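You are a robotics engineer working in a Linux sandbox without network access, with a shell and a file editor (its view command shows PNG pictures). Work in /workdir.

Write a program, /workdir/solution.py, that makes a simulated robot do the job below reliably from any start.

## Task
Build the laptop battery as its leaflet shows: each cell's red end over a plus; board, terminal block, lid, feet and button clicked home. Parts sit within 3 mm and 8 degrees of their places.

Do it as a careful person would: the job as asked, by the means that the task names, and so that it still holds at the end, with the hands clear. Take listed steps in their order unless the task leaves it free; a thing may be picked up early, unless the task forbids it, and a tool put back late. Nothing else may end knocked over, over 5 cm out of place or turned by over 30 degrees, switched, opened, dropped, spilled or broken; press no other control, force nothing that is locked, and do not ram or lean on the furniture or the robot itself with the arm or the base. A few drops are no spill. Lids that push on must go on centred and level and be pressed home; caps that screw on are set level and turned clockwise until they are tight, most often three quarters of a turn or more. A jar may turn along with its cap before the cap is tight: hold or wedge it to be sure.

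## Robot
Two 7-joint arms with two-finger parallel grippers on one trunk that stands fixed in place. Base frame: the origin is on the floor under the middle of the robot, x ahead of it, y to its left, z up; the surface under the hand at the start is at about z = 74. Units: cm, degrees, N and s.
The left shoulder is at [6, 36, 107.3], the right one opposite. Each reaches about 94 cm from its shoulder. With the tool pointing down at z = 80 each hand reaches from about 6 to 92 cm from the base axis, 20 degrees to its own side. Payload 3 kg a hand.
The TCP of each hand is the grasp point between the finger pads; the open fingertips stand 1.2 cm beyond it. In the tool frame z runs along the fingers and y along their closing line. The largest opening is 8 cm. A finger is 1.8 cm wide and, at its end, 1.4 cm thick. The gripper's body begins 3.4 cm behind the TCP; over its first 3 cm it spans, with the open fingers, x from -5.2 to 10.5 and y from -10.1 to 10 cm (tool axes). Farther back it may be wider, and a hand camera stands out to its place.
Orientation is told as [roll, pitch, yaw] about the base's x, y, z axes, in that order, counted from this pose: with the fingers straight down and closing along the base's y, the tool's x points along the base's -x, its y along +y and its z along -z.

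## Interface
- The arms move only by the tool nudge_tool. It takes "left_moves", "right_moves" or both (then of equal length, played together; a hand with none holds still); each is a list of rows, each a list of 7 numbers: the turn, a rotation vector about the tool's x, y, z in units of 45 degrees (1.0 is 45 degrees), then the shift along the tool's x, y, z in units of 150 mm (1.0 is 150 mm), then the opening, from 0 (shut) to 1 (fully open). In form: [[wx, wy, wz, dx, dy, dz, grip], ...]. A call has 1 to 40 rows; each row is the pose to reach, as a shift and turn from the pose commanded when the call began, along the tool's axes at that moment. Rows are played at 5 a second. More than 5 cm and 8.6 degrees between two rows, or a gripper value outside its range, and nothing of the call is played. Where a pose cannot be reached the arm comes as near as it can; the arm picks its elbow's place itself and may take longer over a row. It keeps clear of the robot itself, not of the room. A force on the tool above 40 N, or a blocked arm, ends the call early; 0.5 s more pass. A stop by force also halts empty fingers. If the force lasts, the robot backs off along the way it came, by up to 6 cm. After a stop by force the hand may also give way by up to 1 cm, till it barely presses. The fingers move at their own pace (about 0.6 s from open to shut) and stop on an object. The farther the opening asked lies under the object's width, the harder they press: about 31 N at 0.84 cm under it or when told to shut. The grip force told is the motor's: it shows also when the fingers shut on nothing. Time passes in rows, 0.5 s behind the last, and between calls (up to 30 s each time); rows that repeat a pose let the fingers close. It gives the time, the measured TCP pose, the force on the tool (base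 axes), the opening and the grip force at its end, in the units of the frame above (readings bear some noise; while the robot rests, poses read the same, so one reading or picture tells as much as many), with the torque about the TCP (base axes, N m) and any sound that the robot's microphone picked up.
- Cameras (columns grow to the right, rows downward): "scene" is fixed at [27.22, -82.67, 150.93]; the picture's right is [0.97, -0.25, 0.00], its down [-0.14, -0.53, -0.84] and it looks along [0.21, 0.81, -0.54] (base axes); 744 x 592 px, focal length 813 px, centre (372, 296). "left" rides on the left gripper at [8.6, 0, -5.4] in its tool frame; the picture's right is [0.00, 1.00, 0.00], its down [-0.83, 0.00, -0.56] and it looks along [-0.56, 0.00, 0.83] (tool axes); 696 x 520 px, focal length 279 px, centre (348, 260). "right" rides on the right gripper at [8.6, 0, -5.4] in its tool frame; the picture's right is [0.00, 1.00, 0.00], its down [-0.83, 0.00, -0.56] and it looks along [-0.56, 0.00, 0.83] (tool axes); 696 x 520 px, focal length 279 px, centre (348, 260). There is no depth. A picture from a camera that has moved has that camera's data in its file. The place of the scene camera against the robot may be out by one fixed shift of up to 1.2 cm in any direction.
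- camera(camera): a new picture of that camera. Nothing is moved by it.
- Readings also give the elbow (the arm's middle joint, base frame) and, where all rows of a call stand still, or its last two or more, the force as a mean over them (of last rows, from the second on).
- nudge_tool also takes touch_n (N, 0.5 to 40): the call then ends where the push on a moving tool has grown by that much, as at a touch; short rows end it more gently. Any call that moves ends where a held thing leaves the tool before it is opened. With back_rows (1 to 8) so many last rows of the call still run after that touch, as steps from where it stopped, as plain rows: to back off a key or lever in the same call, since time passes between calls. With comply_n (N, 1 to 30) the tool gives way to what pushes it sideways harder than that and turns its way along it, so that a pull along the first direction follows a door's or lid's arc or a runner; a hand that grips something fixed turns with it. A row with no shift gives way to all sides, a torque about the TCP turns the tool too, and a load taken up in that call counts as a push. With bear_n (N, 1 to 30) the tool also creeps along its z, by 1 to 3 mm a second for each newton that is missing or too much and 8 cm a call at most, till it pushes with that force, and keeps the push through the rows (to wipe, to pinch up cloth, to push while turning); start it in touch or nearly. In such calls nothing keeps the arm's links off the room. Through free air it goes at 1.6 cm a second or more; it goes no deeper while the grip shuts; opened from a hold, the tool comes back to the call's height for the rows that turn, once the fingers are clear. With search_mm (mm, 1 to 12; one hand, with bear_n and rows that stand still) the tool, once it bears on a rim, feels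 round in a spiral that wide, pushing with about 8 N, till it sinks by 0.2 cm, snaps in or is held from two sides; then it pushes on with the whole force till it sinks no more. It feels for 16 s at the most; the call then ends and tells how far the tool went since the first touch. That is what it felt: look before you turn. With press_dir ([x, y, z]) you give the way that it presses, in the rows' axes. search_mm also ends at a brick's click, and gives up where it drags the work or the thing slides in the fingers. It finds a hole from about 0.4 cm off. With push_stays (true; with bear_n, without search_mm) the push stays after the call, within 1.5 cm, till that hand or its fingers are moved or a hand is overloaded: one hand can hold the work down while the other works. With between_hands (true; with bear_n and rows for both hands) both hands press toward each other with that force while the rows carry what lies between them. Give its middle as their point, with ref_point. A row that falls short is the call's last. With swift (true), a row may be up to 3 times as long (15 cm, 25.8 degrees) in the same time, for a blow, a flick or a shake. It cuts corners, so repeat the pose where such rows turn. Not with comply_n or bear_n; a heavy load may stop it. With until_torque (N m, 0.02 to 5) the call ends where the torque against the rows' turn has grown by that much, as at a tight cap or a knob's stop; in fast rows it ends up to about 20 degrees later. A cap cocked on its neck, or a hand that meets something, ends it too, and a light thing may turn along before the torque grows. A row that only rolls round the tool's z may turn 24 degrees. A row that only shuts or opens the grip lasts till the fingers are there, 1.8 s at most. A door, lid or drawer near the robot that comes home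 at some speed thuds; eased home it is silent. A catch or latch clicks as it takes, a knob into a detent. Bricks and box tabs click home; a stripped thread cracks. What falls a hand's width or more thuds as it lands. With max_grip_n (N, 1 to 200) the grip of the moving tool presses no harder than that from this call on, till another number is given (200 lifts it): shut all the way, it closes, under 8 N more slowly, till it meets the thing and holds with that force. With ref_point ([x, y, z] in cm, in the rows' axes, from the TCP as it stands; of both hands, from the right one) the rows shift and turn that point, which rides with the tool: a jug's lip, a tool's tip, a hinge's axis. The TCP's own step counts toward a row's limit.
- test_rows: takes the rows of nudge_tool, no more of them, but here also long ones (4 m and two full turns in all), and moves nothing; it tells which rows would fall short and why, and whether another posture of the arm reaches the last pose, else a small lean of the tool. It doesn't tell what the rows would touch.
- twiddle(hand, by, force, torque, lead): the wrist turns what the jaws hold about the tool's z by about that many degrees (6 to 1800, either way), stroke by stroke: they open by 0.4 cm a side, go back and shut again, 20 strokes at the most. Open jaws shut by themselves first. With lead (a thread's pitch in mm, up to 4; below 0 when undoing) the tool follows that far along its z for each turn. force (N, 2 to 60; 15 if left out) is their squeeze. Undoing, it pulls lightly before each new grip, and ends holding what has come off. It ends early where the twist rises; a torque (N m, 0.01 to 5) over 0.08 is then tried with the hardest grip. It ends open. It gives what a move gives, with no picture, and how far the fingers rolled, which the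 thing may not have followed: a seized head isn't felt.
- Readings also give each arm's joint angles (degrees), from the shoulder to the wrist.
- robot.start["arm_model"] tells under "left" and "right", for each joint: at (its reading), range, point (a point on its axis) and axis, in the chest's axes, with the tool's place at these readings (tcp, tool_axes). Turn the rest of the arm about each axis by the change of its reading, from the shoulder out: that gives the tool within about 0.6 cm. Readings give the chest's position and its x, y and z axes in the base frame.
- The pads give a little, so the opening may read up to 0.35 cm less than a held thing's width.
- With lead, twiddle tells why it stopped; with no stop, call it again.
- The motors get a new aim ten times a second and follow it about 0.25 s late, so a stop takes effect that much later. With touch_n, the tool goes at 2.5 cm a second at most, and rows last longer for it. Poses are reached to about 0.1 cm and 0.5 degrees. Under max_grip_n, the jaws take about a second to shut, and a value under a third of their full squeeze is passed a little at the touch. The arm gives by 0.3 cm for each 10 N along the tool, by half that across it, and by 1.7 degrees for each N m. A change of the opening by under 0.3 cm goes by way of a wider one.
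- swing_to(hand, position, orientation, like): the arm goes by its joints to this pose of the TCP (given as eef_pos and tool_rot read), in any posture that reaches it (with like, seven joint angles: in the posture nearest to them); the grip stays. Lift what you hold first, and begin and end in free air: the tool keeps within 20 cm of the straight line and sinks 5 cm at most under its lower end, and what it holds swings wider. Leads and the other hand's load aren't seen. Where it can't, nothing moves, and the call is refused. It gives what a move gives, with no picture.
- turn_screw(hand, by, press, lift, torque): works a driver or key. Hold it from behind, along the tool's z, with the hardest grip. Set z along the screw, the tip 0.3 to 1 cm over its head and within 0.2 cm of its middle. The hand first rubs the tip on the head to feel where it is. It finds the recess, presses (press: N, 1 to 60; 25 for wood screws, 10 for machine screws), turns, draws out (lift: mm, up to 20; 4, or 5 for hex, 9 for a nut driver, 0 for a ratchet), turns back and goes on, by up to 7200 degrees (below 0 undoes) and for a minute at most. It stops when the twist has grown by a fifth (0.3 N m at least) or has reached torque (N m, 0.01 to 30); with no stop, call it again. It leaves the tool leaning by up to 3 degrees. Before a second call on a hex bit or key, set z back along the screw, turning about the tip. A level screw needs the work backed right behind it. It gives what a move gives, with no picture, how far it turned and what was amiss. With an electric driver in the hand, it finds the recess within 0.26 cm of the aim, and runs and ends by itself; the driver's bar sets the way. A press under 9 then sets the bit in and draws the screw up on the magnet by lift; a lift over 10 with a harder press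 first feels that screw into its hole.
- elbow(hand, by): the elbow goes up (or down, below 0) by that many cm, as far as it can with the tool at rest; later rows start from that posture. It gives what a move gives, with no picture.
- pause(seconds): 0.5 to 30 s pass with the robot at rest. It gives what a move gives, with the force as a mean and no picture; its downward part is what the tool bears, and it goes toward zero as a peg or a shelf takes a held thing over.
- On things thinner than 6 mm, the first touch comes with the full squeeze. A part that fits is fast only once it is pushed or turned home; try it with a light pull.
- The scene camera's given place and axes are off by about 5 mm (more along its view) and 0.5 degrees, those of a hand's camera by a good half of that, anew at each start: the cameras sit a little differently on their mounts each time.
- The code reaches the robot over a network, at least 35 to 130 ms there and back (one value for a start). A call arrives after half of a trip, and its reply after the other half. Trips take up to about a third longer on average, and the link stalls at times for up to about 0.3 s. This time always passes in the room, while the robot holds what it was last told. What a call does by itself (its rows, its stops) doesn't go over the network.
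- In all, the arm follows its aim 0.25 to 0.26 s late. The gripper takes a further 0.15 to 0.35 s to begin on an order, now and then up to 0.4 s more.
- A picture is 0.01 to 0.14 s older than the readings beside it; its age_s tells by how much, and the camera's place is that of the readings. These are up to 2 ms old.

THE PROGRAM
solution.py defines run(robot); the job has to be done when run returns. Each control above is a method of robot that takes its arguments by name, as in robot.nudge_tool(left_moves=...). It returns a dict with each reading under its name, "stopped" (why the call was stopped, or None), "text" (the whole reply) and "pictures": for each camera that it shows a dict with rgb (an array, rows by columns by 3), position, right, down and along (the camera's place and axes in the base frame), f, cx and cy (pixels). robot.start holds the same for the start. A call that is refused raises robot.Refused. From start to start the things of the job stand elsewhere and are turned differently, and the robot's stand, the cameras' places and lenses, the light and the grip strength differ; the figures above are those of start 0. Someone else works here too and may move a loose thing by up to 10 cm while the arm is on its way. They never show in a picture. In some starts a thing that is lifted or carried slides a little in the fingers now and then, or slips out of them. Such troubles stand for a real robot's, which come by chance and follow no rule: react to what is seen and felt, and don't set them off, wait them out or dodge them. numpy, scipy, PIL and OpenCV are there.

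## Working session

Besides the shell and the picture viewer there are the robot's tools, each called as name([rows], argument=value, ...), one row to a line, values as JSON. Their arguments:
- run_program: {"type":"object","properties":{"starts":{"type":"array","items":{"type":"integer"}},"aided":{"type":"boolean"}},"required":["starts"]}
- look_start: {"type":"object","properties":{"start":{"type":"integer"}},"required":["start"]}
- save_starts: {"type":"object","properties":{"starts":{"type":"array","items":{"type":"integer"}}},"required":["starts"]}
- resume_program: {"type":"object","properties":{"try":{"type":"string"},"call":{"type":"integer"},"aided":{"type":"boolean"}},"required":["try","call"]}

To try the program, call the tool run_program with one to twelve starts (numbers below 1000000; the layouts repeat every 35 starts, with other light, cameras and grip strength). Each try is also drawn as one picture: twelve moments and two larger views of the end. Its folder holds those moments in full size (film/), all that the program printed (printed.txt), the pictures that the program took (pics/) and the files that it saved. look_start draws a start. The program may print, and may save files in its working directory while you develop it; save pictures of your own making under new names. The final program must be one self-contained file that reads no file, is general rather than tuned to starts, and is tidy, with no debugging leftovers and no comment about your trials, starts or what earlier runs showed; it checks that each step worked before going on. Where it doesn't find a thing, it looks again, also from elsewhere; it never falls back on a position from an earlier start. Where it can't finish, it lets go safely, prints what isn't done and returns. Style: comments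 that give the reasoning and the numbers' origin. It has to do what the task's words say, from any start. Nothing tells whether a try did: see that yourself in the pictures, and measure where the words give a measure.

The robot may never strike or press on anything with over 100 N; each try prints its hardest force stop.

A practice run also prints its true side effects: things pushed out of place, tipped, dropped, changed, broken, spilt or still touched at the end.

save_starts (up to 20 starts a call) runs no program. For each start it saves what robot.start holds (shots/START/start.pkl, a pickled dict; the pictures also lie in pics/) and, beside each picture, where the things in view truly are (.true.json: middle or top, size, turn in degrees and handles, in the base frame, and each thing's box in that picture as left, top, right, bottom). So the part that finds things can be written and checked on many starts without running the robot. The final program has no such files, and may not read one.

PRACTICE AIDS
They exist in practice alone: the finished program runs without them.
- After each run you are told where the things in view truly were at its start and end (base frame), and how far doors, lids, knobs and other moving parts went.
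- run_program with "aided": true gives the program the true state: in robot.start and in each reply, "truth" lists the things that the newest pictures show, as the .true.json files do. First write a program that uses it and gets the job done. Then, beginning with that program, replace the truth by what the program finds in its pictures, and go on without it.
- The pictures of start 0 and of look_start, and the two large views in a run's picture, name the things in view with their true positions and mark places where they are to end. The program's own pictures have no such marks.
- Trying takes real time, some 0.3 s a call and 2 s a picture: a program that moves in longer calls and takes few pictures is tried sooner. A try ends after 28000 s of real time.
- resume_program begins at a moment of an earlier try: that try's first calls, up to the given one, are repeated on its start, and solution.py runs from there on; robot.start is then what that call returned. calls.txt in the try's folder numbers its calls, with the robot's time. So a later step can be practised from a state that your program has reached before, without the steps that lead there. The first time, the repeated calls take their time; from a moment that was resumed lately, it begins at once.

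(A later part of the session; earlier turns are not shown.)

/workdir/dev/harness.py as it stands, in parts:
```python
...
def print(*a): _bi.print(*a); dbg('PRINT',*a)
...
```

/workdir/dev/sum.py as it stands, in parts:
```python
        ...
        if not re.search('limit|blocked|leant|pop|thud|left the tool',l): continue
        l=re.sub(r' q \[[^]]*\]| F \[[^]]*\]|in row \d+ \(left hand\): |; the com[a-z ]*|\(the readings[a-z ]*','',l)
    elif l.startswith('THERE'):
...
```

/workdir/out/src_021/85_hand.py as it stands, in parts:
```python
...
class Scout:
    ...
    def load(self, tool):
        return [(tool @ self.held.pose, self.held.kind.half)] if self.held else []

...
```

View /workdir/out/a.png

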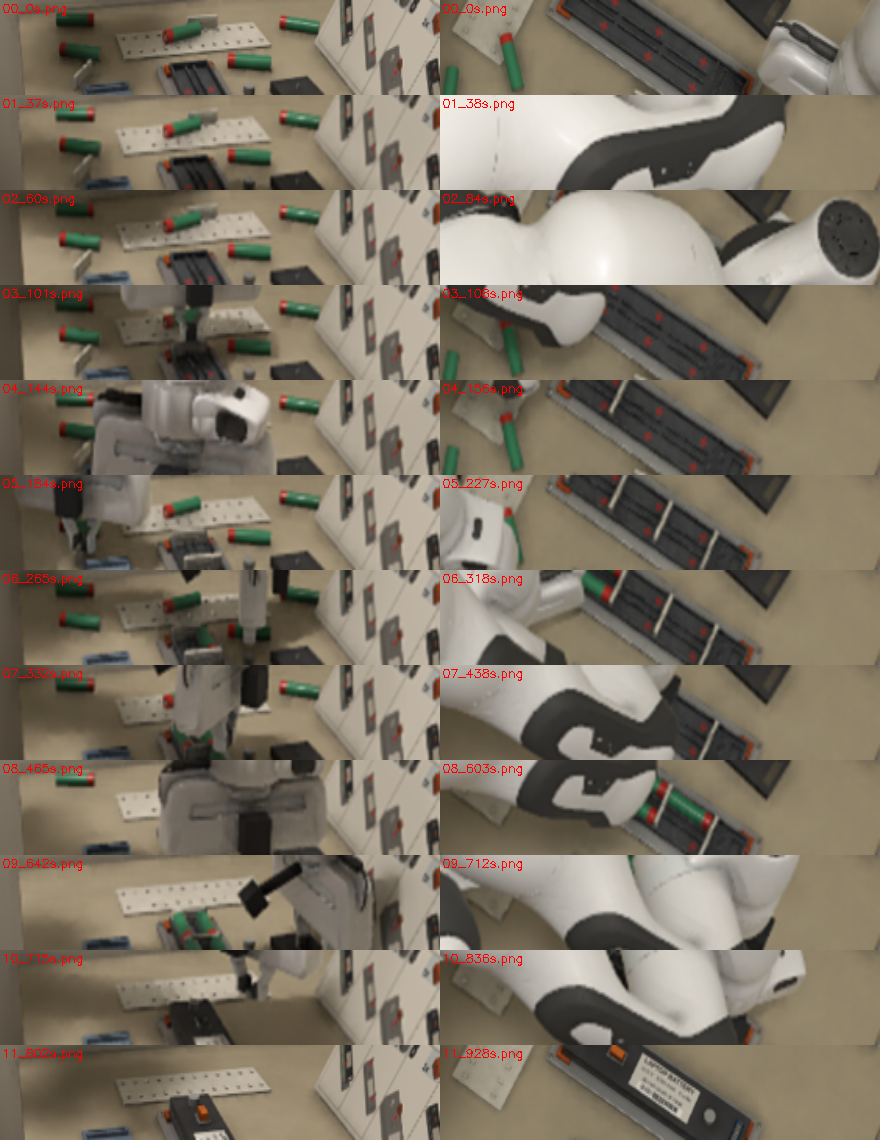

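```bash
cd /workdir && n=$(grep -B4 -m1 "PRINT Looking again" runs/025_start109/log.txt | grep "^  \." | tail -1 | awk '{print $2}'); awk -v a=$((n-9)) -v b=$((n+16)) '/^  \. /{n=$2+0} n>=a && n<=b' runs/025_start109/log.txt | grep -v " pic " | sed -E 's/, / /g; s/in row [0-9]+ \(left hand\): //; s/; the com[a-z ]*//' | cut -c1-200; grep -n "PLAN cell" runs/025_start109/log.txt | head -20; grep -B3 -A3 "passed its limit" runs/025_start110/log.txt | sed -E 's/, / /g; s/ q \[[^]]*\] e -?[0-9]+//' | cut -c1-200
```

```text
  . 149 t262  [63.25 33.19 82.92] [-0.1 0.4 -48.9] F [-0.4 -0.3 0.3] w 3.18 q [-6 27 8 122 -7 32 -41] e 37   
  . 150 t263  [70.57 41.63 79.48] [0.1 0.0 -49.1] F [0.5 0.1 -0.1] w 3.18 q [-11 40 6 104 -7 36 -50] e 40   
     truth battery cell [69.5 42.8 74.9] uvz [-27.26  20.8    0.9 ] yaw 131.0 tilt 0 tool [ 1.58 -0.05  4.58] held 
THERE cell False 1 0.3 [-0.03  0.04  0.01  0.   -0.34  0.14] 0.75 0.92 True
  . 152 t265 {'touch_n': 8.0} [70.57 41.5 77.54] [0.1 0.0 -49.1] F [-0.3 -0.3 -0.4] w 3.18 q [-11 42 6 103 -7 35 -49] e 40   
  . 153 t269 {'touch_n': 4.0} [70.52 41.51 75.74] [0.0 0.5 -49.1] F [0.2 -0.6 -0.3] w 3.18 q [-10 45 6 102 -8 34 -49] e 41   |  cell [1.6 0.1 0.9] tilt 0
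  . 154 t271 {'touch_n': 4.0} [70.53 41.49 75.24] [0.0 0.5 -49.1] F [0.2 -0.5 -0.4] w 3.18 q [-10 45 6 102 -8 34 -49] e 40   |  cell [1.7 0.1 0.4] tilt 0
  . 155 t272  [70.52 41.5 75.25] [0.0 0.5 -49.1] F [0.6 0.9 0.7] w 1.7 q [-10 45 6 102 -8 34 -49] e 40   |  cell [1.7 0.  0.4] tilt 0
  . 156 t274  [70.48 41.67 79.31] [0.0 0.5 -49.1] F [-1.0 0.1 -0.8] w 1.7 q [-11 40 6 104 -7 37 -49] e 40   |  cell [1.7 0.1 0.3] tilt 0
  . 157 t279  [47.03 26.49 79.38] [-0.1 0.2 89.8] F [-0.7 -0.6 0.1] w 1.7 q [35 17 -17 150 21 14 87] e 29   |  cell [1.7 0.  0.4] tilt 0
     truth battery cell [47.  24.8 79. ] uvz [-9.26 -1.71  5.  ] yaw -91.0 tilt 0 tool [1.69 0.02 0.39] held [1.61 0.   0.36]
     truth contact plate [48.6 28.5 76. ] uvz [-12.96  -0.1    2.  ] yaw -90.0 tilt 0 tool [-2.03 -1.56  3.38] held [1.61 0.   0.36]
HELD cell [ 1.68 -0.    0.34] [-0.07  0.01  0.01  0.01 -0.51 -0.11] 0.71 wide [-0.07  0.    0.01  0.   -0.54 -0.06] 0.72
PRINT Looking again as the cell has turned too far in the fingers.
  . 159 t284  [70.54 41.54 79.25] [-0.1 0.0 -48.5] F [-0.4 0.4 -1.8] w 1.7 q [-12 40 7 104 -8 36 -49] e 40   |  cell [ 1.7 -0.   0.4] tilt 0
  . 160 t288 {'touch_n': 2.0} [70.63 41.46 77.55] [-0.2 0.0 -49.0] F [-0.1 0.4 -0.4] w 1.7 q [-12 43 7 103 -8 35 -49] e 40   |  cell [1.8 0.  0.3] tilt 0
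  . 161 t292 {'touch_n': 2.0} [70.6 41.51 75.7] [-0.1 0.0 -49.0] F [0.4 0.3 -1.2] w 1.7 q [-11 45 7 102 -8 34 -49] e 41   |  cell [1.7 0.  0.4] tilt 0
  . 162 t294 {'touch_n': 2.0} [70.6 41.46 75.31] [-0.1 0.1 -49.0] F [0.1 -0.1 0.9] w 1.7 q [-11 46 7 102 -8 34 -48] e 41 the force on the tool changed by as much as was asked|  cell [ 1.7 -0.   0.4] t
  . 163 t296  [70.6 41.47 75.31] [-0.1 0.1 -49.0] F [0.0 0.0 -0.8] w 2.49 q [-11 46 7 102 -8 34 -48] e 41   |  cell [ 1.6 -0.   0.4] tilt 0
  . 164 t297  [70.67 41.46 79.23] [-0.1 0.1 -49.0] F [-0.2 0.4 0.1] w 2.49 q [-12 41 7 103 -8 37 -49] e 40   
  . 165 t298  [70.6 41.48 81.25] [-0.2 0.1 -49.0] F [0.5 -0.4 -0.7] w 2.49 q [-12 38 8 104 -8 38 -49] e 40   
  . 166 t300  [69.16 43.25 85.59] [0.0 11.9 -49.0] F [0.3 -1.1 0.1] w 8.03 q [-7 34 3 101 -14 53 -44] e 39   
     truth battery cell [69.5 42.7 74.9] uvz [-27.16  20.8    0.9 ] yaw 131.0 tilt 0 tool [-2.83 -0.1  10.33] held 
  . 168 t303  [57.01 26.67 86.14] [0.3 25.1 -109.0] F [-0.3 -1.0 0.1] w 8.03 q [7 16 8 132 -46 39 -56] e 33   
  . 169 t304  [61.66 32.39 84.04] [0.0 25.0 -108.8] F [-0.4 -0.5 -0.8] w 8.03 q [3 23 4 125 -48 36 -61] e 34   
     truth terminal block [60.5 30.4 75.2] uvz [-14.86  11.8    1.2 ] yaw -111.0 tilt 0 tool [-5.78 -0.46  7.06] held 
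  . 171 t312  [66.81 30.09 85.6] [0.1 12.1 -138.8] F [0.7 0.1 -0.8] w 8.03 q [-11 28 18 118 -34 31 -106] e 38   
  . 173 t314  [65.93 38.31 85.45] [0.1 12.1 -138.7] F [0.1 -0.6 -0.8] w 8.03 q [-19 26 17 122 -33 27 -115] e 41   
EXAMINED cell [69.49 42.73 74.98] 0.0 [69.56 42.7  74.86] [ 0. -0.  1.] 0.73
172:PLAN cell True 0.7 [61.72 23.1  75.34 -0.    0.01  0.   36.16] 1.8
200:PLAN cell True 2.94 [ 70.58  41.58  75.31   0.     0.     0.   -49.21] 1.8
249:PLAN cell True 4.69 [ 38.49  48.16  75.6    0.   -25.03   0.    85.46] 1.8
314:PLAN cell True 8.0 [53.16 33.42 76.08  0.    7.    0.   10.84] 1.8
344:PLAN cell False 0.0 [ 69.56  42.7   75.28   0.     0.02   0.   -49.09] 1.8
376:PLAN cell True 2.24 [  62.99   22.47   75.49    0.     13.01    0.   -198.9 ] 1.8
405:PLAN cell False 2.08 [  28.72   38.94   75.64   -0.01  -25.      0.   -176.81] 6.5
436:PLAN cell True 1.35 [  39.17   -7.5    75.3    -0.      0.03    0.   -236.86] 1.8
467:PLAN cell False 7.25 [  29.06   22.57   75.94  -15.      0.03    0.   -103.21] 1.8
498:PLAN cell True 0.04 [  39.12   -7.47   75.3    -0.      0.03    0.   -103.47] 1.8
529:PLAN cell True 0.04 [  37.51   -6.94   75.32   -0.     -0.02    0.   -103.77] 1.8
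  . 235 t419  [40.75 45.28 77.88] [0.0 19.0 -80.8] F [0.1 -1.1 0.1] w 7.92   
  . 236 t423 {'touch_n': 4.0} [40.8 45.39 76.1] [0.0 19.0 -80.8] F [0.4 -0.8 -0.5] w 7.92   |  cell [-0.4  0.   1.1] tilt 0
  . 237 t425 {'touch_n': 4.0} [40.81 45.34 75.45] [0.0 19.0 -80.3] F [-0.4 -0.3 0.8] w 7.92 in row 6 (left hand): the force on the tool changed by as much as was asked; the commanded p  |  cell [-0.1 
  . 238 t426  [40.78 45.33 75.49] [-0.1 19.0 -80.3] F [-0.8 -0.3 -0.3] w 7.85 in row 1 (left hand): the force on the tool passed its limit at 40 N (the readings are from   |  cell [-0.1  0.   0.6] til
  . 239 t428  [40.78 45.35 75.48] [-0.1 19.0 -80.3] F [-0.4 0.7 0.3] w 6.41   |  cell [-0.1  0.   0.6] tilt 0
  . 240 t430  [40.86 45.3 79.57] [-0.1 19.0 -80.3] F [-0.8 0.0 -0.5] w 6.41   |  cell [-0.2 -0.1  0.5] tilt 0
  . 241 t433  [48.17 35.94 79.6] [-0.3 19.2 -80.2] F [-0.2 -0.2 -0.3] w 0.01 in row 11 (left hand): the held thing left the tool; the commanded pose is now the measured   
```

```bash
cd /workdir && sed -n 249,285p runs/025_start109/log.txt | grep -v -E " pic |truth" | sed -E 's/, / /g; s/in row [0-9]+ \(left hand\): //; s/; the com[a-z ]*//' | cut -c1-190; python -c "
import pickle; print(pickle.load(open('shots/4/start.pkl','rb'))['arm_model']['left']['range'])"; grep -E "LOWERED board|SEARCHED" runs/025_start120/log.txt | tr '\n' ';'
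```

```text
PLAN cell True 4.69 [ 38.49  48.16  75.6    0.   -25.03   0.    85.46] 1.8
  . 181 t324  [46.14 13.68 90.98] [-0.1 -0.4 -139.1] F [0.5 -0.1 -0.5] w 3.15 q [-27 2 56 145 -2 34 -109] e 32   
  . 182 t328 {'hand': 'left' 'like': [110.0 6.0 -80.0 145.0 10.0 35.0 -117.0]} [46.14 13.67 91.95] [-0.3 -0.3 -138.9] F [-0.5 -0.4 0.2] w 3.15 q [114 -4 -85 144 -6 36 -105] e 34   
  . 183 t330 {'hand': 'left' 'like': [110.0 6.0 -80.0 145.0 10.0 35.0 -117.0]} [46.1 13.67 92.92] [-0.3 -0.3 -138.9] F [0.9 1.2 -1.2] w 3.15 q [104 -6 -75 144 -10 38 -103] e 35   
  . 184 t332  [46.16 13.66 92.4] [-0.3 -0.3 -138.9] F [0.6 0.4 -0.4] w 3.15 q [106 -4 -77 144 -6 37 -105] e 35   
  . 185 t333  [46.19 13.54 91.01] [0.1 0.1 -138.8] F [-0.3 0.8 -0.3] w 3.15 q [104 4 -75 145 6 34 -114] e 30   
  . 186 t337  [44.43 21.74 88.23] [0.0 -7.5 -4.2] F [0.8 0.3 -0.5] w 3.15 q [70 -5 -53 159 -19 18 31] e 36   
  . 187 t342  [43.06 27.48 86.46] [0.0 -12.5 85.7] F [0.0 -0.2 0.6] w 3.15 q [-66 -22 90 158 21 28 90] e 22   
  . 188 t344  [38.55 48.34 79.62] [0.2 -25.2 85.1] F [-0.1 0.6 -0.9] w 3.15 q [-120 -29 121 167 13 -3 77] e 23   
THERE cell False 1 0.3 [ 0.06 -0.01 -0.    0.    0.28 -0.17] 0.66 0.59 True
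  . 190 t346 {'touch_n': 8.0} [38.54 48.22 77.94] [0.0 -24.6 85.2] F [0.0 0.5 0.0] w 3.15 q [-128 -30 129 166 12 -6 79] e 24   
  . 191 t350 {'touch_n': 4.0} [38.48 48.26 76.23] [0.0 -24.6 85.2] F [-0.9 0.8 -0.2] w 3.15 q [-134 -33 135 165 11 -9 80] e 24   |  cell [-1.   0.   1.9] tilt 0
  . 192 t352 {'touch_n': 4.0} [38.54 48.19 75.65] [0.0 -24.6 85.2] F [0.4 -0.6 0.4] w 3.15 q [-135 -34 136 164 11 -10 81] e 24   |  cell [-1.3  0.1  1.4] tilt 0
  . 193 t354  [38.54 48.19 75.66] [0.0 -24.6 85.2] F [-0.2 0.5 0.7] w 1.71 q [-135 -34 136 164 11 -10 81] e 24   |  cell [-1.3 -0.   1.4] tilt 0
  . 194 t355  [38.51 48.17 79.69] [0.0 -24.6 85.2] F [-0.4 0.3 -0.8] w 1.71 q [-120 -28 121 167 13 -3 77] e 23   |  cell [-1.3 -0.   1.5] tilt 0
  . 195 t358  [40.93 37.73 83.13] [0.0 -24.6 85.2] F [0.0 -0.1 -0.3] w 1.71 q [-83 -30 103 164 20 16 86] e 18   |  cell [-1.3 -0.   1.4] tilt 0
  . 196 t362  [44.91 19.65 88.93] [-0.1 -6.3 -45.7] F [0.8 0.5 -0.8] w 1.71 q [-17 -3 41 156 13 22 -33] e 32   |  cell [-1.3 -0.   1.4] tilt 18
  . 197 t364  [46.15 13.58 90.9] [0.1 0.4 -90.0] F [0.9 -0.4 -0.9] w 1.71 q [-13 1 42 145 -2 34 -59] e 32   |  cell [-1.3 -0.1  1.4] tilt 25
  . 198 t367  [47.03 26.73 79.65] [-0.1 -24.9 -89.8] F [-0.1 -0.1 -1.1] w 1.71 q [-43 24 49 151 32 14 -118] e 43   |  cell [-1.3 -0.   1.5] tilt 0
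HELD cell [-1.27 -0.01  1.41] [-0.05  0.01  0.02 -0.09 -0.31 -0.18] 0.63 wide [-0.07  0.01  0.03 -0.09 -0.34 -0.16] 0.64
  . 200 t368 {'touch_n': 8.0} [47.12 26.66 79.64] [-0.1 -24.8 -89.8] F [-0.7 0.5 -0.2] w 1.71 q [-42 24 49 151 32 14 -118] e 43   |  cell [-1.3 -0.   1.4] tilt 0
  . 201 t369  [47.01 26.71 79.61] [-0.1 -24.9 -89.8] F [0.9 0.9 -1.4] w 1.71 q [-43 24 49 151 32 14 -118] e 44   |  cell [-1.3 -0.   1.4] tilt 0
  . 202 t370  [47.14 26.67 79.6] [-0.1 -25.4 -89.8] F [-0.2 -0.1 -0.4] w 1.71 q [-43 24 49 150 32 14 -118] e 44   |  cell [-1.3 -0.   1.4] tilt 1
  . 203 t371  [47.05 26.69 79.69] [-0.1 -25.4 -89.8] F [-0.3 -0.5 0.2] w 1.71 q [-43 24 49 151 32 14 -118] e 43   |  cell [-1.3 -0.1  1.4] tilt 1
  . 204 t375 {'touch_n': 4.0} [47.03 26.68 78.0] [0.2 -25.0 -90.0] F [0.2 -0.2 -0.3] w 1.71 q [-41 27 47 150 31 11 -118] e 44   |  cell [-1.3 -0.   1.5] tilt 2
  . 205 t377 {'touch_n': 4.0} [47.02 26.69 77.54] [0.5 -24.8 -90.2] F [0.7 -1.1 -1.2] w 1.71 q [-40 28 46 150 30 10 -119] e 44  {'the left forearm leant on something up to 28 N': ''} |  cell
LOWERED cell 0.05 0
  . 206 t378  [46.76 26.55 77.47] [0.1 -25.0 -90.4] F [0.6 1.5 0.0] w 2.21 q [-40 28 46 150 30 10 -119] e 44 the arm was blocked (forearm on something outside){'the left forearm leant on som
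  . 207 t379  [46.77 26.45 77.55] [0.0 -25.0 -90.3] F [-0.6 0.0 -0.1] w 2.21 q [-40 28 46 150 30 10 -119] e 44 the arm was blocked{'the left forearm leant on something up to 35 N': '' 'harde
PRINT Looking again as the hand did not rise (stopped the arm was blocked).
  . 208 t380  [46.76 26.53 77.71] [0.0 -25.1 -90.3] F [-0.3 -0.8 1.0] w 2.21 q [-41 28 46 150 31 10 -118] e 45 the arm was blocked{'the left forearm leant on something up to 20 N': '' 'harde
PRINT Looking again as the hand did not rise (stopped the arm was blocked).
[[-164.0, 164.0], [-99.0, 99.0], [-164.0, 164.0], [6.0, 174.0], [-164.0, 164.0], [-33.0, 179.0], [-209.0, 119.0]]
SEARCHED -0.09 0;LOWERED board 0.67 0;SEARCHED 0.47 0;LOWERED board 0.64 0;SEARCHED 0.43 0;LOWERED board 0.64 0;SEARCHED 0.43 0;LOWERED board 0.55 0;SEARCHED 0.39 0;LOWERED board 0.52 0;SEARCHED 0.34 0;SEARCHED 0.0 2;
```

```bash
cd /workdir && grep -l "leant" runs/*/log.txt; grep -ohE "\{'[a-z][^}]*\}" runs/02[0-5]*/log.txt | grep -v -E "touch_n|bear_n|hand'" | sed -E 's/[-0-9.]+/N/g' | sort | uniq -c | sort -rn | head; python - <<'EOF'
import re,glob,numpy as np
out=[]
for f in sorted(glob.glob('runs/02[035]_*/log.txt')+glob.glob('runs/018_*/log.txt')):
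    wall=np.load(f[:-7]+'cal.npz')['tray'][1,3]+40.4
    s=open(f).read(); e=[int(x) for x in re.findall(r'\] e (-?\d+)',s)]; q=np.array([eval(x) for x in re.findall(r' q (\[.*?\])',s)])
    out.append('%s %.1f sw%d/%d'%(f[5:-8].replace('_start',':'),wall-max(e),abs(q[:,2]).max(),s.count("'like'")))
print('; '.join(out))
EOF
./lg 025 120 300 420 170 | grep -B3 -A3 -E "LOWERED board" | grep -v "^--" | tail -42
```

```text
runs/012_start4/log.txt
runs/014_start2/log.txt
runs/015_start21/log.txt
runs/015_start8/log.txt
runs/016_start8/log.txt
runs/020_start39/log.txt
runs/025_start109/log.txt
    288 {'hardest press of base, trunk or arm so far': 'N N'}
    190 {'heard': 'snap'}
     33 {'the left tool went since the first touch': [N, N, N]}
      8 {'the left tool went since the first touch': [N, N, N], 'heard': 'snap'}
      5 {'heard': 'snap', 'hardest press of base, trunk or arm so far': 'N N'}
      4 {'the left forearm leant on something, up to N N': '', 'hardest press of base, trunk or arm so far': 'N N'}
      2 {'the left forearm leant on something, up to N N': ''}
      2 {'heard': 'pop'}
      1 {'the left tool went since the first touch': [N, N, N], 'heard': 'snap', 'hardest press of base, trunk or arm so far': 'N N'}
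      1 {'the left tool went since the first touch': [N, N, N], 'hardest press of base, trunk or arm so far': 'N N'}
018:10 17.9 sw59/2; 018:14 16.9 sw42/0; 018:15 16.9 sw53/1; 018:16 17.0 sw43/0; 018:20 17.0 sw57/2; 018:23 14.0 sw40/1; 018:24 14.9 sw36/0; 018:26 14.9 sw52/2; 018:27 15.0 sw37/0; 018:28 17.0 sw54/2; 018:29 17.9 sw33/0; 018:31 16.9 sw46/0; 020:36 14.0 sw71/2; 020:38 14.9 sw53/0; 020:39 12.0 sw123/28; 020:40 17.0 sw61/2; 020:41 16.0 sw57/1; 020:42 18.0 sw68/2; 020:44 13.0 sw64/2; 020:47 20.9 sw47/1; 020:48 16.9 sw45/0; 020:65 14.9 sw51/2; 020:67 18.0 sw34/0; 020:68 13.9 sw82/1; 023:101 21.0 sw43/0; 023:104 15.9 sw65/1; 023:72 16.0 sw91/1; 023:73 14.0 sw73/0; 023:78 15.9 sw64/0; 023:80 15.9 sw57/0; 023:81 17.9 sw32/0; 023:84 15.0 sw51/1; 023:87 18.9 sw88/1; 023:91 14.0 sw45/1; 023:93 14.9 sw47/1; 023:95 16.9 sw57/1; 025:105 16.9 sw36/0; 025:106 14.0 sw63/1; 025:109 10.9 sw136/3; 025:110 17.0 sw65/2; 025:111 15.0 sw54/1; 025:112 14.9 sw64/2; 025:114 16.0 sw66/1; 025:117 13.9 sw50/2; 025:120 14.0 sw54/1; 025:121 13.9 sw54/0; 025:127 14.0 sw53/0; 025:134 18.0 sw41/0
  . 361 t650  [63.76 15.45 78.38] [-0.6 -2.4 -90.3] F [-0.3 0.2 0.2] w 4.29   | board [-0.1  0.1  1.4] tilt 3
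  . 362 t651  [63.65 15.36 78.39] [-0.6 -2.4 -90.3] F [-0.3 -0.4 -1.6] w 4.29   | board [-0.1  0.1  1.4] tilt 3
  . 363 t653 T4.0 [63.63 15.49 78.03] [-0.6 -2.4 -90.3] F [-0.6 1.2 1.0] w 4.29 TOUCH| board [-0.1 -0.   1.3] tilt 3
LOWERED board 0.67 0
  . 364 t655 {'bear_n': 9} [63.72 15.39 77.83] [-0.4 -2.2 -90.6] F [-1.5 1.1 7.9] w 4.29   | board [-0.1 -0.   1.3] tilt 3
SEARCHED 0.47 0
  . 365 t656  [63.61 15.54 79.85] [-0.9 -2.2 -90.0] F [0.1 -0.2 0.2] w 4.29   | board [-0.1  0.   1.4] tilt 3
  . 369 t660  [63.76 15.4 78.43] [-1.3 -3.2 -90.5] F [0.2 0.6 -0.2] w 4.29   | board [-0.1 -0.   1.3] tilt 3
  . 370 t661  [63.66 15.44 78.3] [-1.3 -3.2 -90.0] F [0.0 -0.1 0.7] w 4.29   | board [-0.1 -0.   1.4] tilt 3
  . 371 t663 T4.0 [63.55 15.46 78.01] [-1.3 -3.1 -90.0] F [-0.6 1.2 0.3] w 4.29 TOUCH| board [-0.1 -0.   1.4] tilt 3
LOWERED board 0.64 0
  . 372 t665 {'bear_n': 9} [63.71 15.4 77.8] [-0.7 -3.2 -90.7] F [-1.7 0.0 7.1] w 4.29   | board [-0.1  0.   1.3] tilt 3
SEARCHED 0.43 0
  . 373 t666  [63.56 15.42 80.01] [-1.2 -3.2 -90.2] F [-0.7 0.3 -0.4] w 4.29   | board [-0.1 -0.   1.3] tilt 3
  . 380 t673  [63.62 15.29 78.45] [-1.5 -4.1 -90.7] F [-0.4 0.4 0.6] w 4.29   | board [-0.1  0.   1.4] tilt 2
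  . 381 t674  [63.68 15.37 78.41] [-1.4 -3.6 -90.2] F [-0.7 0.5 0.0] w 4.29   | board [-0.1  0.1  1.3] tilt 2
  . 382 t676 T4.0 [63.73 15.35 78.04] [-1.4 -3.6 -90.2] F [0.0 0.6 0.6] w 4.29 TOUCH| board [-0.1  0.   1.3] tilt 2
LOWERED board 0.64 0
  . 383 t678 {'bear_n': 9} [63.81 15.34 77.83] [-1.1 -3.5 -90.7] F [-0.7 0.9 7.8] w 4.33   | board [-0.1  0.   1.3] tilt 3
SEARCHED 0.43 0
  . 384 t679  [63.7 15.31 80.05] [-1.5 -3.6 -90.3] F [-0.2 0.4 0.2] w 4.33   | board [-0.1  0.   1.4] tilt 2
  . 391 t686  [63.79 15.46 78.39] [-1.6 -5.1 -90.7] F [-0.6 -0.9 0.5] w 4.33   | board [-0.   0.   1.3] tilt 2
  . 392 t687  [63.7 15.52 78.41] [-2.2 -5.4 -90.7] F [0.8 0.0 -0.3] w 4.33   | board [-0.1  0.1  1.3] tilt 2
  . 393 t689 T4.0 [63.82 15.52 77.99] [-2.1 -5.0 -90.2] F [-0.2 -1.0 0.3] w 4.33 TOUCH| board [-0.1  0.   1.3] tilt 2
LOWERED board 0.55 0
  . 394 t691 {'bear_n': 9} [63.86 15.44 77.83] [-1.7 -5.1 -90.6] F [-2.1 -1.5 7.9] w 4.33   | board [-0.1 -0.   1.3] tilt 2
SEARCHED 0.39 0
  . 395 t692  [63.69 15.58 79.84] [-2.1 -5.0 -90.2] F [0.9 0.4 0.6] w 4.33   | board [-0.1  0.1  1.3] tilt 2
  . 402 t699  [63.81 15.52 78.47] [-2.3 -5.4 -90.7] F [-0.2 -0.1 0.1] w 4.33   | board [-0.1  0.   1.4] tilt 2
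  . 403 t700  [63.76 15.42 78.38] [-2.1 -5.0 -90.7] F [-0.4 -0.4 0.2] w 4.33   | board [-0.1 -0.   1.4] tilt 2
  . 404 t702 T4.0 [63.82 15.46 77.97] [-2.1 -4.9 -90.7] F [-0.4 0.7 -0.1] w 4.33 TOUCH| board [-0.   0.   1.4] tilt 2
LOWERED board 0.52 0
  . 405 t704 {'bear_n': 9} [63.83 15.37 77.79] [-1.8 -4.9 -91.1] F [-3.9 2.6 8.6] w 4.33   | board [-0.1  0.   1.4] tilt 2
SEARCHED 0.34 0
  . 406 t707 T26.0 [63.78 15.34 77.38] [-2.2 -4.8 -91.2] F [-2.8 1.5 3.6] w 4.29 TOUCH| board [-0.  -0.   1.4] tilt 1
```

```bash
cd /workdir && wc -l dev/src/*.py && cat mk && cat dev/src/80_planner.py
```

```text
   116 dev/src/10_geometry.py
   182 dev/src/20_kinds.py
   218 dev/src/30_arm.py
   133 dev/src/40_views.py
    88 dev/src/50_tray.py
   144 dev/src/60_fitting.py
   160 dev/src/65_search.py
   265 dev/src/70_bench.py
   374 dev/src/80_planner.py
   184 dev/src/85_hand.py
   312 dev/src/90_job.py
  2176 total
#!/bin/sh
cd /workdir; cat dev/src/*.py $1 dev/harness.py > solution.py; python -m pyflakes solution.py 2>/dev/null; python -c "import ast;ast.parse(open('solution.py').read())"
# ---------------------------------------------------------------------------
# Planning grips, ways and viewpoints
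# ---------------------------------------------------------------------------

HEADROOM = 1.1         # things are carried low, so that one that slips out does not fall far
PITCHES = (0, 7, -7, 13, -13, 19, -19, 25, -25, -31, 33, 42, 51)  # beyond these the hand meets the table
SHARES = (0, 0.13, -0.13, 0.25, -0.25, 0.36, -0.36, 0.45, -0.45)  # of a thing's length, off its middle
GAPES = ((1.4, 0.0), (0.8, 0.4), (0.4, 1.5))  # opening beyond the thing's width, and its cost
ELBOW_ROOM = 13.8      # the elbow stands out 12.6 from its middle, whose place is foreseen within 0.7
SWIVELS = (-20, -45, -65, -80, 0, 25)
INLAND = 17.0          # this far from the table's near edge, the stand lies between a cell and the edge
# Whether to stay low, the room to keep, and the length of a row. At speed the arm cuts corners.
CARRYING = ((True, 1.8, 1.4), (True, 0.3, 1.4), (False, 0.3, 1.4))
EMPTY_HANDED = ((False, 1.8, 4.0), (False, 0.3, 1.5))
# Stops of a detour: share of the way to the table's middle, share of the lean kept, and rise.
LOW_DETOURS = ((), [(0.3, 1, 0)], [(0.6, 1, 0)], [(1, 1, 0)], [(1, 0, 0)], [(0.3, 1, 0), (1, 0, 0)])
HIGH_DETOURS = ((), [(0.3, 1, 0)], [(0, 1, 6)], [(0.6, 0.5, 0)], [(1, 0, 0)],
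                [(0.3, 1, 0), (1, 0, 0)], [(0, 1, 9), (1, 0, 0)])


@dataclass(eq=False)
class Grip:
    tool: np.ndarray       # the tool's pose in the part's frame
    closing: tuple = None  # the part's direction that ends up along the closing line, if it is pinched
    middle: tuple = None   # a point of the part that ends up midway between the pads
    width: float = 0.0
    opening: float = 0.0
    spare: float = 0.0     # by how much it may be shallower
    cost: float = 0.0
    exact: bool = False    # whether it is good enough to build the part in

    def pinched(self, pose):
        """The part's pose in the tool's frame once the jaws have centred it and turned it into line."""
        in_line = turn(*swing(pose[:3, :3] @ self.closing, (0, 1, 0))) @ pose
        return shift(y=-carry(in_line, self.middle)[1]) @ in_line

    @cached_property
    def holding(self):
        """The tool's pose in the part's frame after that."""
        return inv(self.pinched(inv(self.tool)))


@dataclass
class Plan:
    part: Part
    grip: Grip
    cost: float
    goal: np.ndarray       # the part's pose when it is let go
    seat: Seat = None      # without one, it is only set down to be gripped anew


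@dataclass
class Route:
    joints: np.ndarray     # the posture to start in
    way: list              # the poses to pass
    step: float            # the length of a row


def lowest(solids):
    return min(middle[2, 3] - abs(middle[2, :3]) @ half for middle, half in solids)


def load_of(tool, held):
    return [(tool @ held.pose, held.kind.half)] if held else []


def underside(tool, load):
    return lowest([*finger_boxes(tool, FULL_OPENING), *body_boxes(tool), *load])


def uprightness(kind, pose):
    return max((pose @ twin)[2, 2] for twin in kind.twins)


@cache
def biting(pitch, depth):
    """The tool whose pads reach this deep below the origin, with the part below it centred there."""
    pads = carry(tool_pose((0, 0, 0), 0, pitch), PAD)
    rise = -pads[:, 2].min() - depth
    return tool_pose((-pads[pads[:, 2] + rise < 0, 0].mean(), 0, rise), 0, pitch)


def pinches(kind, posture):
    """Ways to pinch, from above, a thing of this kind that rests in this posture."""
    disc = kind.axis is not None and abs(posture[2, kind.axis]) > 0.5
    upright = uprightness(kind, posture) > 0.5
    for yaw in range(0, 360, 15 if disc else 90):
        frame = turn(z=yaw)
        length, width, height = (2 * kind.extent(posture, axis) for axis in frame[:3, :3].T)
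        closing = np.argmax(abs(frame[:3, 1] @ posture[:3, :3]))
        if width > FULL_OPENING - 1:
            continue
        proper = closing in kind.pinch and upright
        # Pads that end above the middle of a round thing would squeeze it out.
        least = height / 2 + 0.15 if kind.axis not in (None, closing) and not disc else min(0.28, height / 2)
        shares = (0,) if disc or closing == kind.axis else SHARES
        # Closing fingers turn a slim thing into line, so they need not start in line with it.
        skews = (0, 12, -12, 25, -25, 38, -38) if length > 1.9 * width < 4 else (0,)
        skews = (0, 7, -7, 13, -13, 19, -19) if closing == kind.axis else skews
        rolls = (0, 15, -15) if kind is CELL and proper else (0,)
        for pitch, share, skew, roll in itertools.product(PITCHES, shares, skews, rolls):
            depth = max(kind.bite + 0.005 * abs(pitch) + (0 if proper else 0.2), least)
            depth = min(depth, height - max(0.04, 0.045 * height))  # the tips stay just off the table
            tool = (frame @ turn(x=roll) @ shift(share * length, 0, height / 2) @ turn(z=skew)
                    @ biting(pitch, round(depth, 2)))
            cost = (abs(pitch) / 12 + 6 * abs(share) + abs(skew) * (1 + abs(share)) / 6 + abs(roll) / 10
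                    + (kind.pinch.index(closing) if proper and not disc else 0))
            exact = (proper and not skew and not roll and abs(pitch) <= 25
                     and abs(share) <= (0.25 if length > 4 else 0))
            # A fallen board cannot be stood up on the table, so it goes straight to its slot.
            exact |= kind is BOARD and not upright and closing in kind.pinch
            angle = np.radians(abs(skew))
            opening = (width + 2 * FINGER_HALF * np.sin(angle)) / np.cos(angle)
            across = (inv(posture) @ frame @ turn(x=roll))[:3, 1]
            yield Grip(inv(posture) @ tool, across, (0, 0, 0), width, opening, max(depth - least, 0), cost, exact)


def socket_grips():
    """Near the leaflet the wide hand has no room across the lid, but it can hold the button's socket."""
    for yaw in (90, -90):
        tool = tool_pose(np.add(SOCKET_AT, (TIP - 0.05) * UP), yaw)  # the fingertips rest on the lid
        yield Grip(tool, tool[:3, 1], SOCKET_AT, SOCKET_LENGTH, SOCKET_LENGTH, 0.0, 5.0, True)


@cache
def grip_table(kind, face):
    grips = [*pinches(kind, inv(QUARTER_TURNS[face])), *(socket_grips() if kind is LID else ())]
    return sorted(grips, key=lambda grip: grip.cost)


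@cache
def rightings(kind, face):
    """Grips that stand the thing more upright, with the postures in which it is let go and settles."""
    posture, found = inv(QUARTER_TURNS[face]), []
    for grip, side in itertools.product(grip_table(kind, face), (-1, 1)):
        settled = posture @ turn(*grip.closing * side * 90)
        if uprightness(kind, settled) < uprightness(kind, posture) + 0.5:
            continue
        # Over the table the hand can barely tip by 90 degrees. The thing falls the rest of the way,
        # safely so from a quarter of the lean at which it would topple back.
        lack = np.degrees(np.arctan2(kind.extent(posture), kind.extent(settled))) / 4
        for angle in (90, 90 - lack):
            held = posture @ turn(*grip.closing * side * angle)
            tool = shift(z=kind.extent(held)) @ held @ grip.holding
            if lowest(body_boxes(tool)) > 0.11 and lowest(finger_boxes(tool, grip.width)) > 0.03:
                found.append((grip, held, settled))
                break
    return found


def needs_righting(part):
    return uprightness(part.kind, levelled(part.pose)) < 0.5 and part.kind is not BOARD


class Planner:
    def __init__(self, arm, bench):
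        self.arm, self.bench = arm, bench
        self.shunned = []          # poses of the tool that have led to trouble
        # A place from where any turn of the hand is free: before the tray, at an easy reach.
        self.hub = carry(bench.frame, (0, -6, 17))
        outward = (self.hub - arm.shoulder) * [1, 1, 0]
        self.hub += unit(outward) * (np.clip(norm(outward), 46, 60) - norm(outward))

    def body(self, tool):
        return body_boxes(tool) + [self.arm.wrist_box(tool)]

    def airy(self, tool, opening, load=(), margin=0.3):
        """Whether the hand gets there and keeps off the wall and the leaflet."""
        solids = [*self.body(tool), *finger_boxes(tool, opening), *load]
        return self.arm.reaches(tool) and gaps(solids, self.bench.tall).min() > margin

    def body_fits(self, tool, opening, things):
        if any(norm(difference(tool, other) / (3, 3, 3, 12, 12, 12)) < 1 for other in self.shunned):
            return False
        return self.airy(tool, opening) and gaps(self.body(tool), [self.bench.table, *things]).min() > 0.1

    def fingers_fit(self, tool, opening, things):
        fingers = finger_boxes(tool, opening)
        return (lowest(fingers) > self.bench.frame[2, 3] - 0.03
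                and gaps(fingers + finger_boxes(tool, opening + 0.3), things).min() > 0.02)

    def hover(self, tool, load=(), extra=0.0):
        """The pose right above this one from which the hand and its load can travel."""
        return shift(z=max(0.0, self.bench.top() + HEADROOM + extra - underside(tool, load))) @ tool

    def effort(self, start, goal):
        """A small cost for turning the wrist, and more near its stops, where the elbow swings out."""
        turning = self.arm.coordinates(start)[6] - self.arm.coordinates(goal)[6]
        return abs(turning) / 360 + ramp(abs(self.arm.twist(goal)), 115, 150)

    def with_room(self, part, grip, things):
        """The grip as deep and as wide open as there is room for, or None."""
        # A part that is propped up a little can also be gripped as if it lay level.
        level = levelled(part.pose)
        for frame in (part.pose, level)[:1 + (3 < norm(difference(level, part.pose)[3:]) < 25)]:
            tool = frame @ grip.tool
            if not (self.body_fits(tool, grip.opening + 0.4, [part.solid, *things])
                    and self.airy(shift(z=4) @ tool, grip.opening)):
                continue
            for lift, (extra, cost) in itertools.product(np.linspace(0, grip.spare, 2 + int(grip.spare / 0.2)), GAPES):
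                lifted, opening = shift(z=lift) @ tool, min(grip.opening + extra, FULL_OPENING)
                if self.fingers_fit(lifted, opening, things + self.bench.tall):
                    return replace(grip, tool=inv(part.pose) @ lifted, opening=opening,
                                   cost=grip.cost + cost + 8 * lift)
        return None

    def drop_at(self, seat, tool):
        """How far above its seat the part stays when the fingers come down on the rim."""
        rim = {TRAY: TRAY_RIM, LID: LID_TOP}[seat.host] - (1.0 if seat.kind is LID else 0.0)
        tips = lowest(finger_boxes(tool, 2 * seat.kind.extent(self.bench.seat_pose(seat), tool[:3, 1])))
        return max(0.0, self.bench.hosts[seat.host][2, 3] + rim + 0.06 - tips)

    def seat_fits(self, seat, tool, width, things):
        """Whether the hand, holding the part like this, gets it far enough into its seat."""
        drop = self.drop_at(seat, tool)
        tool = shift(z=drop) @ tool
        neighbours = [other.solid for other in self.bench.built.values() if other.kind is not LID]
        return (drop < seat.fall and self.body_fits(tool, width + 0.5, things)
                and gaps(finger_boxes(tool, width), [self.bench.table, *neighbours]).min() > -0.15)

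    def to_seat(self, part, seat, things):
        """The best plan that takes the part straight to its seat, or None."""
        best = None
        goals = [self.bench.seat_pose(seat) @ twin for twin in part.kind.twins]
        for grip in grip_table(part.kind, face_up(part.pose)):
            if best and grip.cost >= best.cost:
                break
            from_above = [goal for goal in goals if grip.exact and (goal @ grip.tool)[2, 2] < -0.7]
            grip = from_above and self.with_room(part, grip, things)
            for goal in from_above if grip else ():
                start, tool = part.pose @ grip.tool, goal @ grip.tool
                cost = grip.cost + self.effort(self.arm.aim, start) + self.effort(start, tool)
                if not (best and cost >= best.cost) and self.seat_fits(seat, tool, grip.width, things):
                    best = Plan(part, grip, cost, goal, seat)
        return best

    def free_spots(self, part, things):
        """Places on the bare table, roomy and in easy reach, the best first."""
        bench = self.bench
        spots = plane_grid(bench.frame, (bench.left + 20, bench.right), (bench.near + 7, 20), 1.5).reshape(-1, 3)
        room = gaps([(shift(*spot + 0.3 * UP), np.zeros(3)) for spot in spots],
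                    [bench.under_leaflet, *things]).min(1) - min(max(part.kind.half), 3.5)
        reach = norm((spots - self.arm.shoulder)[:, :2], axis=1)
        worth = np.minimum(room, 4) - norm(spots - part.place, axis=1) / 30 - ramp(abs(reach - 54), 12, 26) * 4
        worth += np.minimum(bench.from_edge(spots), INLAND) / 4
        chosen = []
        for index in np.argsort(-worth):
            if room[index] > 0 and len(chosen) < 10 and all(norm(spots[index] - spot) > 4 for spot in chosen):
                chosen.append(spots[index])
        return chosen

    def rest_fits(self, part, tool, width, things):
        """Whether the hand can let the part go here."""
        return (gaps([part.solid], things).min() > 0.5 and self.body_fits(tool, width + 1, things)
                and self.fingers_fit(tool, width + 0.4, things))

    def promising(self, part, seat, things):
        """Whether the job can go on once the part rests like this."""
        if part.kind is not seat.kind:
            return True
        if needs_righting(part):
            return any(self.with_room(part, grip, things) for grip, *_ in rightings(part.kind, face_up(part.pose)))
        return self.to_seat(part, seat, things) is not None

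    def to_table(self, part, seat, things):
        """A plan that sets the part down where it can be gripped better, more upright if need be."""
        kind, face = part.kind, face_up(part.pose)
        posture, spots, hopeless = inv(QUARTER_TURNS[face]), self.free_spots(part, things), set()
        yaws = yaw_of(part.pose @ inv(posture)) + np.array(sorted(range(-150, 181, 30), key=abs))
        as_it_lies = [(grip, posture, posture) for grip in grip_table(kind, face)]
        for ways in (rightings(kind, face) if needs_righting(part) else [], as_it_lies):
            ways = ((self.with_room(part, grip, things), postures) for grip, *postures in ways)
            for grip, postures in itertools.islice((way for way in ways if way[0]), 8):
                options = [[shift(*spot + kind.extent(posture) * UP) @ turn(z=yaw) @ posture for posture in postures]
                           for spot, yaw in itertools.product(spots, yaws)]
                for goal, settled in sorted(options, key=lambda option: self.arm.strained(option[0] @ grip.holding)):
                    if (settled.tobytes() not in hopeless
                            and self.rest_fits(Part(kind, goal), goal @ grip.holding, grip.width, things)):
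                        if self.promising(Part(kind, settled), seat, things):
                            return Plan(part, grip, grip.cost, goal)
                        hopeless.add(settled.tobytes())
        return None

    def drawn_out(self, part, _seat, things):
        """A plan that draws the part over the table, under the shut fingertips, to where it can be gripped."""
        kind, face = part.kind, face_up(part.pose)
        if kind.axis is not None and abs(part.pose[2, kind.axis]) < 0.7:
            return None  # it would roll away
        top = shift(*part.place + kind.extent(levelled(part.pose)) * UP)
        tools = [top @ turn(z=yaw) @ biting(pitch, 0.01)
                 for pitch in (0, 25, -25, 42) for yaw in sorted(range(-180, 180, 30), key=abs)]
        for distance, yaw in itertools.product((6, 10, 3, 14, 1.5), range(0, 360, 15)):
            way = [shift(*carry(turn(z=yaw), (along, 0, 0))) for along in np.linspace(0, distance, 8)]
            moved = Part(kind, way[-1] @ part.pose)
            room = gaps([(step @ part.pose, kind.half) for step in way], things + self.bench.tall).min(1)
            if (room.min() < min(room[0], 0) - 0.15 or not self.bench.on_table(corners(moved.solid)).all()
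                    or not any(self.with_room(moved, grip, things) for grip in grip_table(kind, face)[:200])):
                continue
            for tool in tools:
                if all(self.body_fits(step @ tool, 0, things) and self.fingers_fit(shift(z=0.1) @ step @ tool, 0, things)
                       for step in (shift(z=4), *way)):
                    return Plan(part, Grip(inv(part.pose) @ tool), distance, moved.pose)
        return None

    def ways(self, start, goal, held):
        """(poses to pass, step) for ways on which the hand and its load are free, the safest first.

        A part is carried slowly, and if it can be, low and far from the table's near edge:
        a cell that slips out can roll for 20 cm and more.
        """
        def detour(tool, low, share, lean, rise):
            c = self.arm.coordinates(tool)
            along, _, height = carry(inv(bench.frame), c[:3])
            middle = carry(bench.frame, (np.clip(along, -12, 12), -4, height)) if low else self.hub
            tool = tool_at(np.r_[c[:3] + share * (middle - c[:3]) + rise * UP, lean * c[3:6], c[6]])
            return self.hover(tool, load_of(tool, held))

        def inland(tool):
            return bench.from_edge(place_of(tool)) > min(INLAND, *(
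                bench.from_edge(place_of(end)) + norm(place_of(tool - end)) / 2 - 1 for end in ends))

        def passable(tool, margin):
            # The ends may be tight, so the margin grows with the distance from them.
            away = min(norm(difference(end, tool) * [1, 1, 1, 0.1, 0.1, 0.1]) for end in ends)
            load = load_of(tool, held)
            return away < 0.5 or (self.airy(tool, self.arm.opening, load, margin * min(away / 10, 1))
                                  and underside(tool, load) > top + HEADROOM / 3)

        bench, top, ends = self.bench, self.bench.top(), (start, goal)
        for low, margin, step in CARRYING if held else EMPTY_HANDED:
            detours = LOW_DETOURS if low else HIGH_DETOURS
            for out, back in sorted(itertools.product(range(len(detours)), repeat=2), key=sum):
                way = [start, *(detour(start, low, *stop) for stop in detours[out]),
                       *(detour(goal, low, *stop) for stop in detours[back][::-1]), goal]
                if all((not low or inland(tool)) and passable(tool, margin) for tool in self.arm.path(way)):
                    yield way, step

    def followable(self, joints, way):
        """Whether the arm follows this way with its joints in range and its links off the wall."""
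        def room(joints):
            _, hinges, _ = self.arm.chain(joints)
            elbow, wrist = carry(inv(self.bench.frame), hinges[3:5])[:, 0] - self.bench.left
            low, high = self.arm.ranges.T
            # Past a swivel of 100 degrees the shoulder is about to flip over.
            angle = min(*(joints - low), *(high - joints), 100 - abs(joints[2]))
            return min(elbow - ELBOW_ROOM, wrist - 7.5, (angle - 4) / 20)

        least = min(room(joints) - 0.3, 0.0)
        for tool in self.arm.path(way):
            joints = self.arm.towards(joints, tool)
            if room(joints) < least:
                return False
        return True

    def route(self, start, postures, goal, landing, held):
        """A route, from one of these postures, to a goal from which the hand can go on to land."""
        for way, step in itertools.islice(self.ways(start, goal, held), 6):
            for joints in postures:
                if self.followable(joints, [*way, landing]):
                    return Route(joints, way[1:], step)
        return None

    def viewpoints(self, place, offset, yaws):
        """Free poses from which the camera sees this place, as nearly from this offset as can be."""
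        inward = unit((self.hub - place - offset) * [1, 1, 0])
        for aside, yaw, pitch in itertools.product(range(0, 30, 3), yaws, (12, 0, 25)):
            tool = tool_pose((0, 0, 0), yaw, pitch)
            tool = shift(*place + offset + aside * inward - carry(tool, CAMERA_AT)) @ tool
            ahead = carry(inv(tool), place) - CAMERA_AT
            in_view = -0.05 < -ahead[0] / ahead[2] < 1.0 and abs(ahead[1]) < 0.8 * ahead[2]
            if in_view and self.airy(tool, FULL_OPENING, margin=2.0):
                yield tool
```

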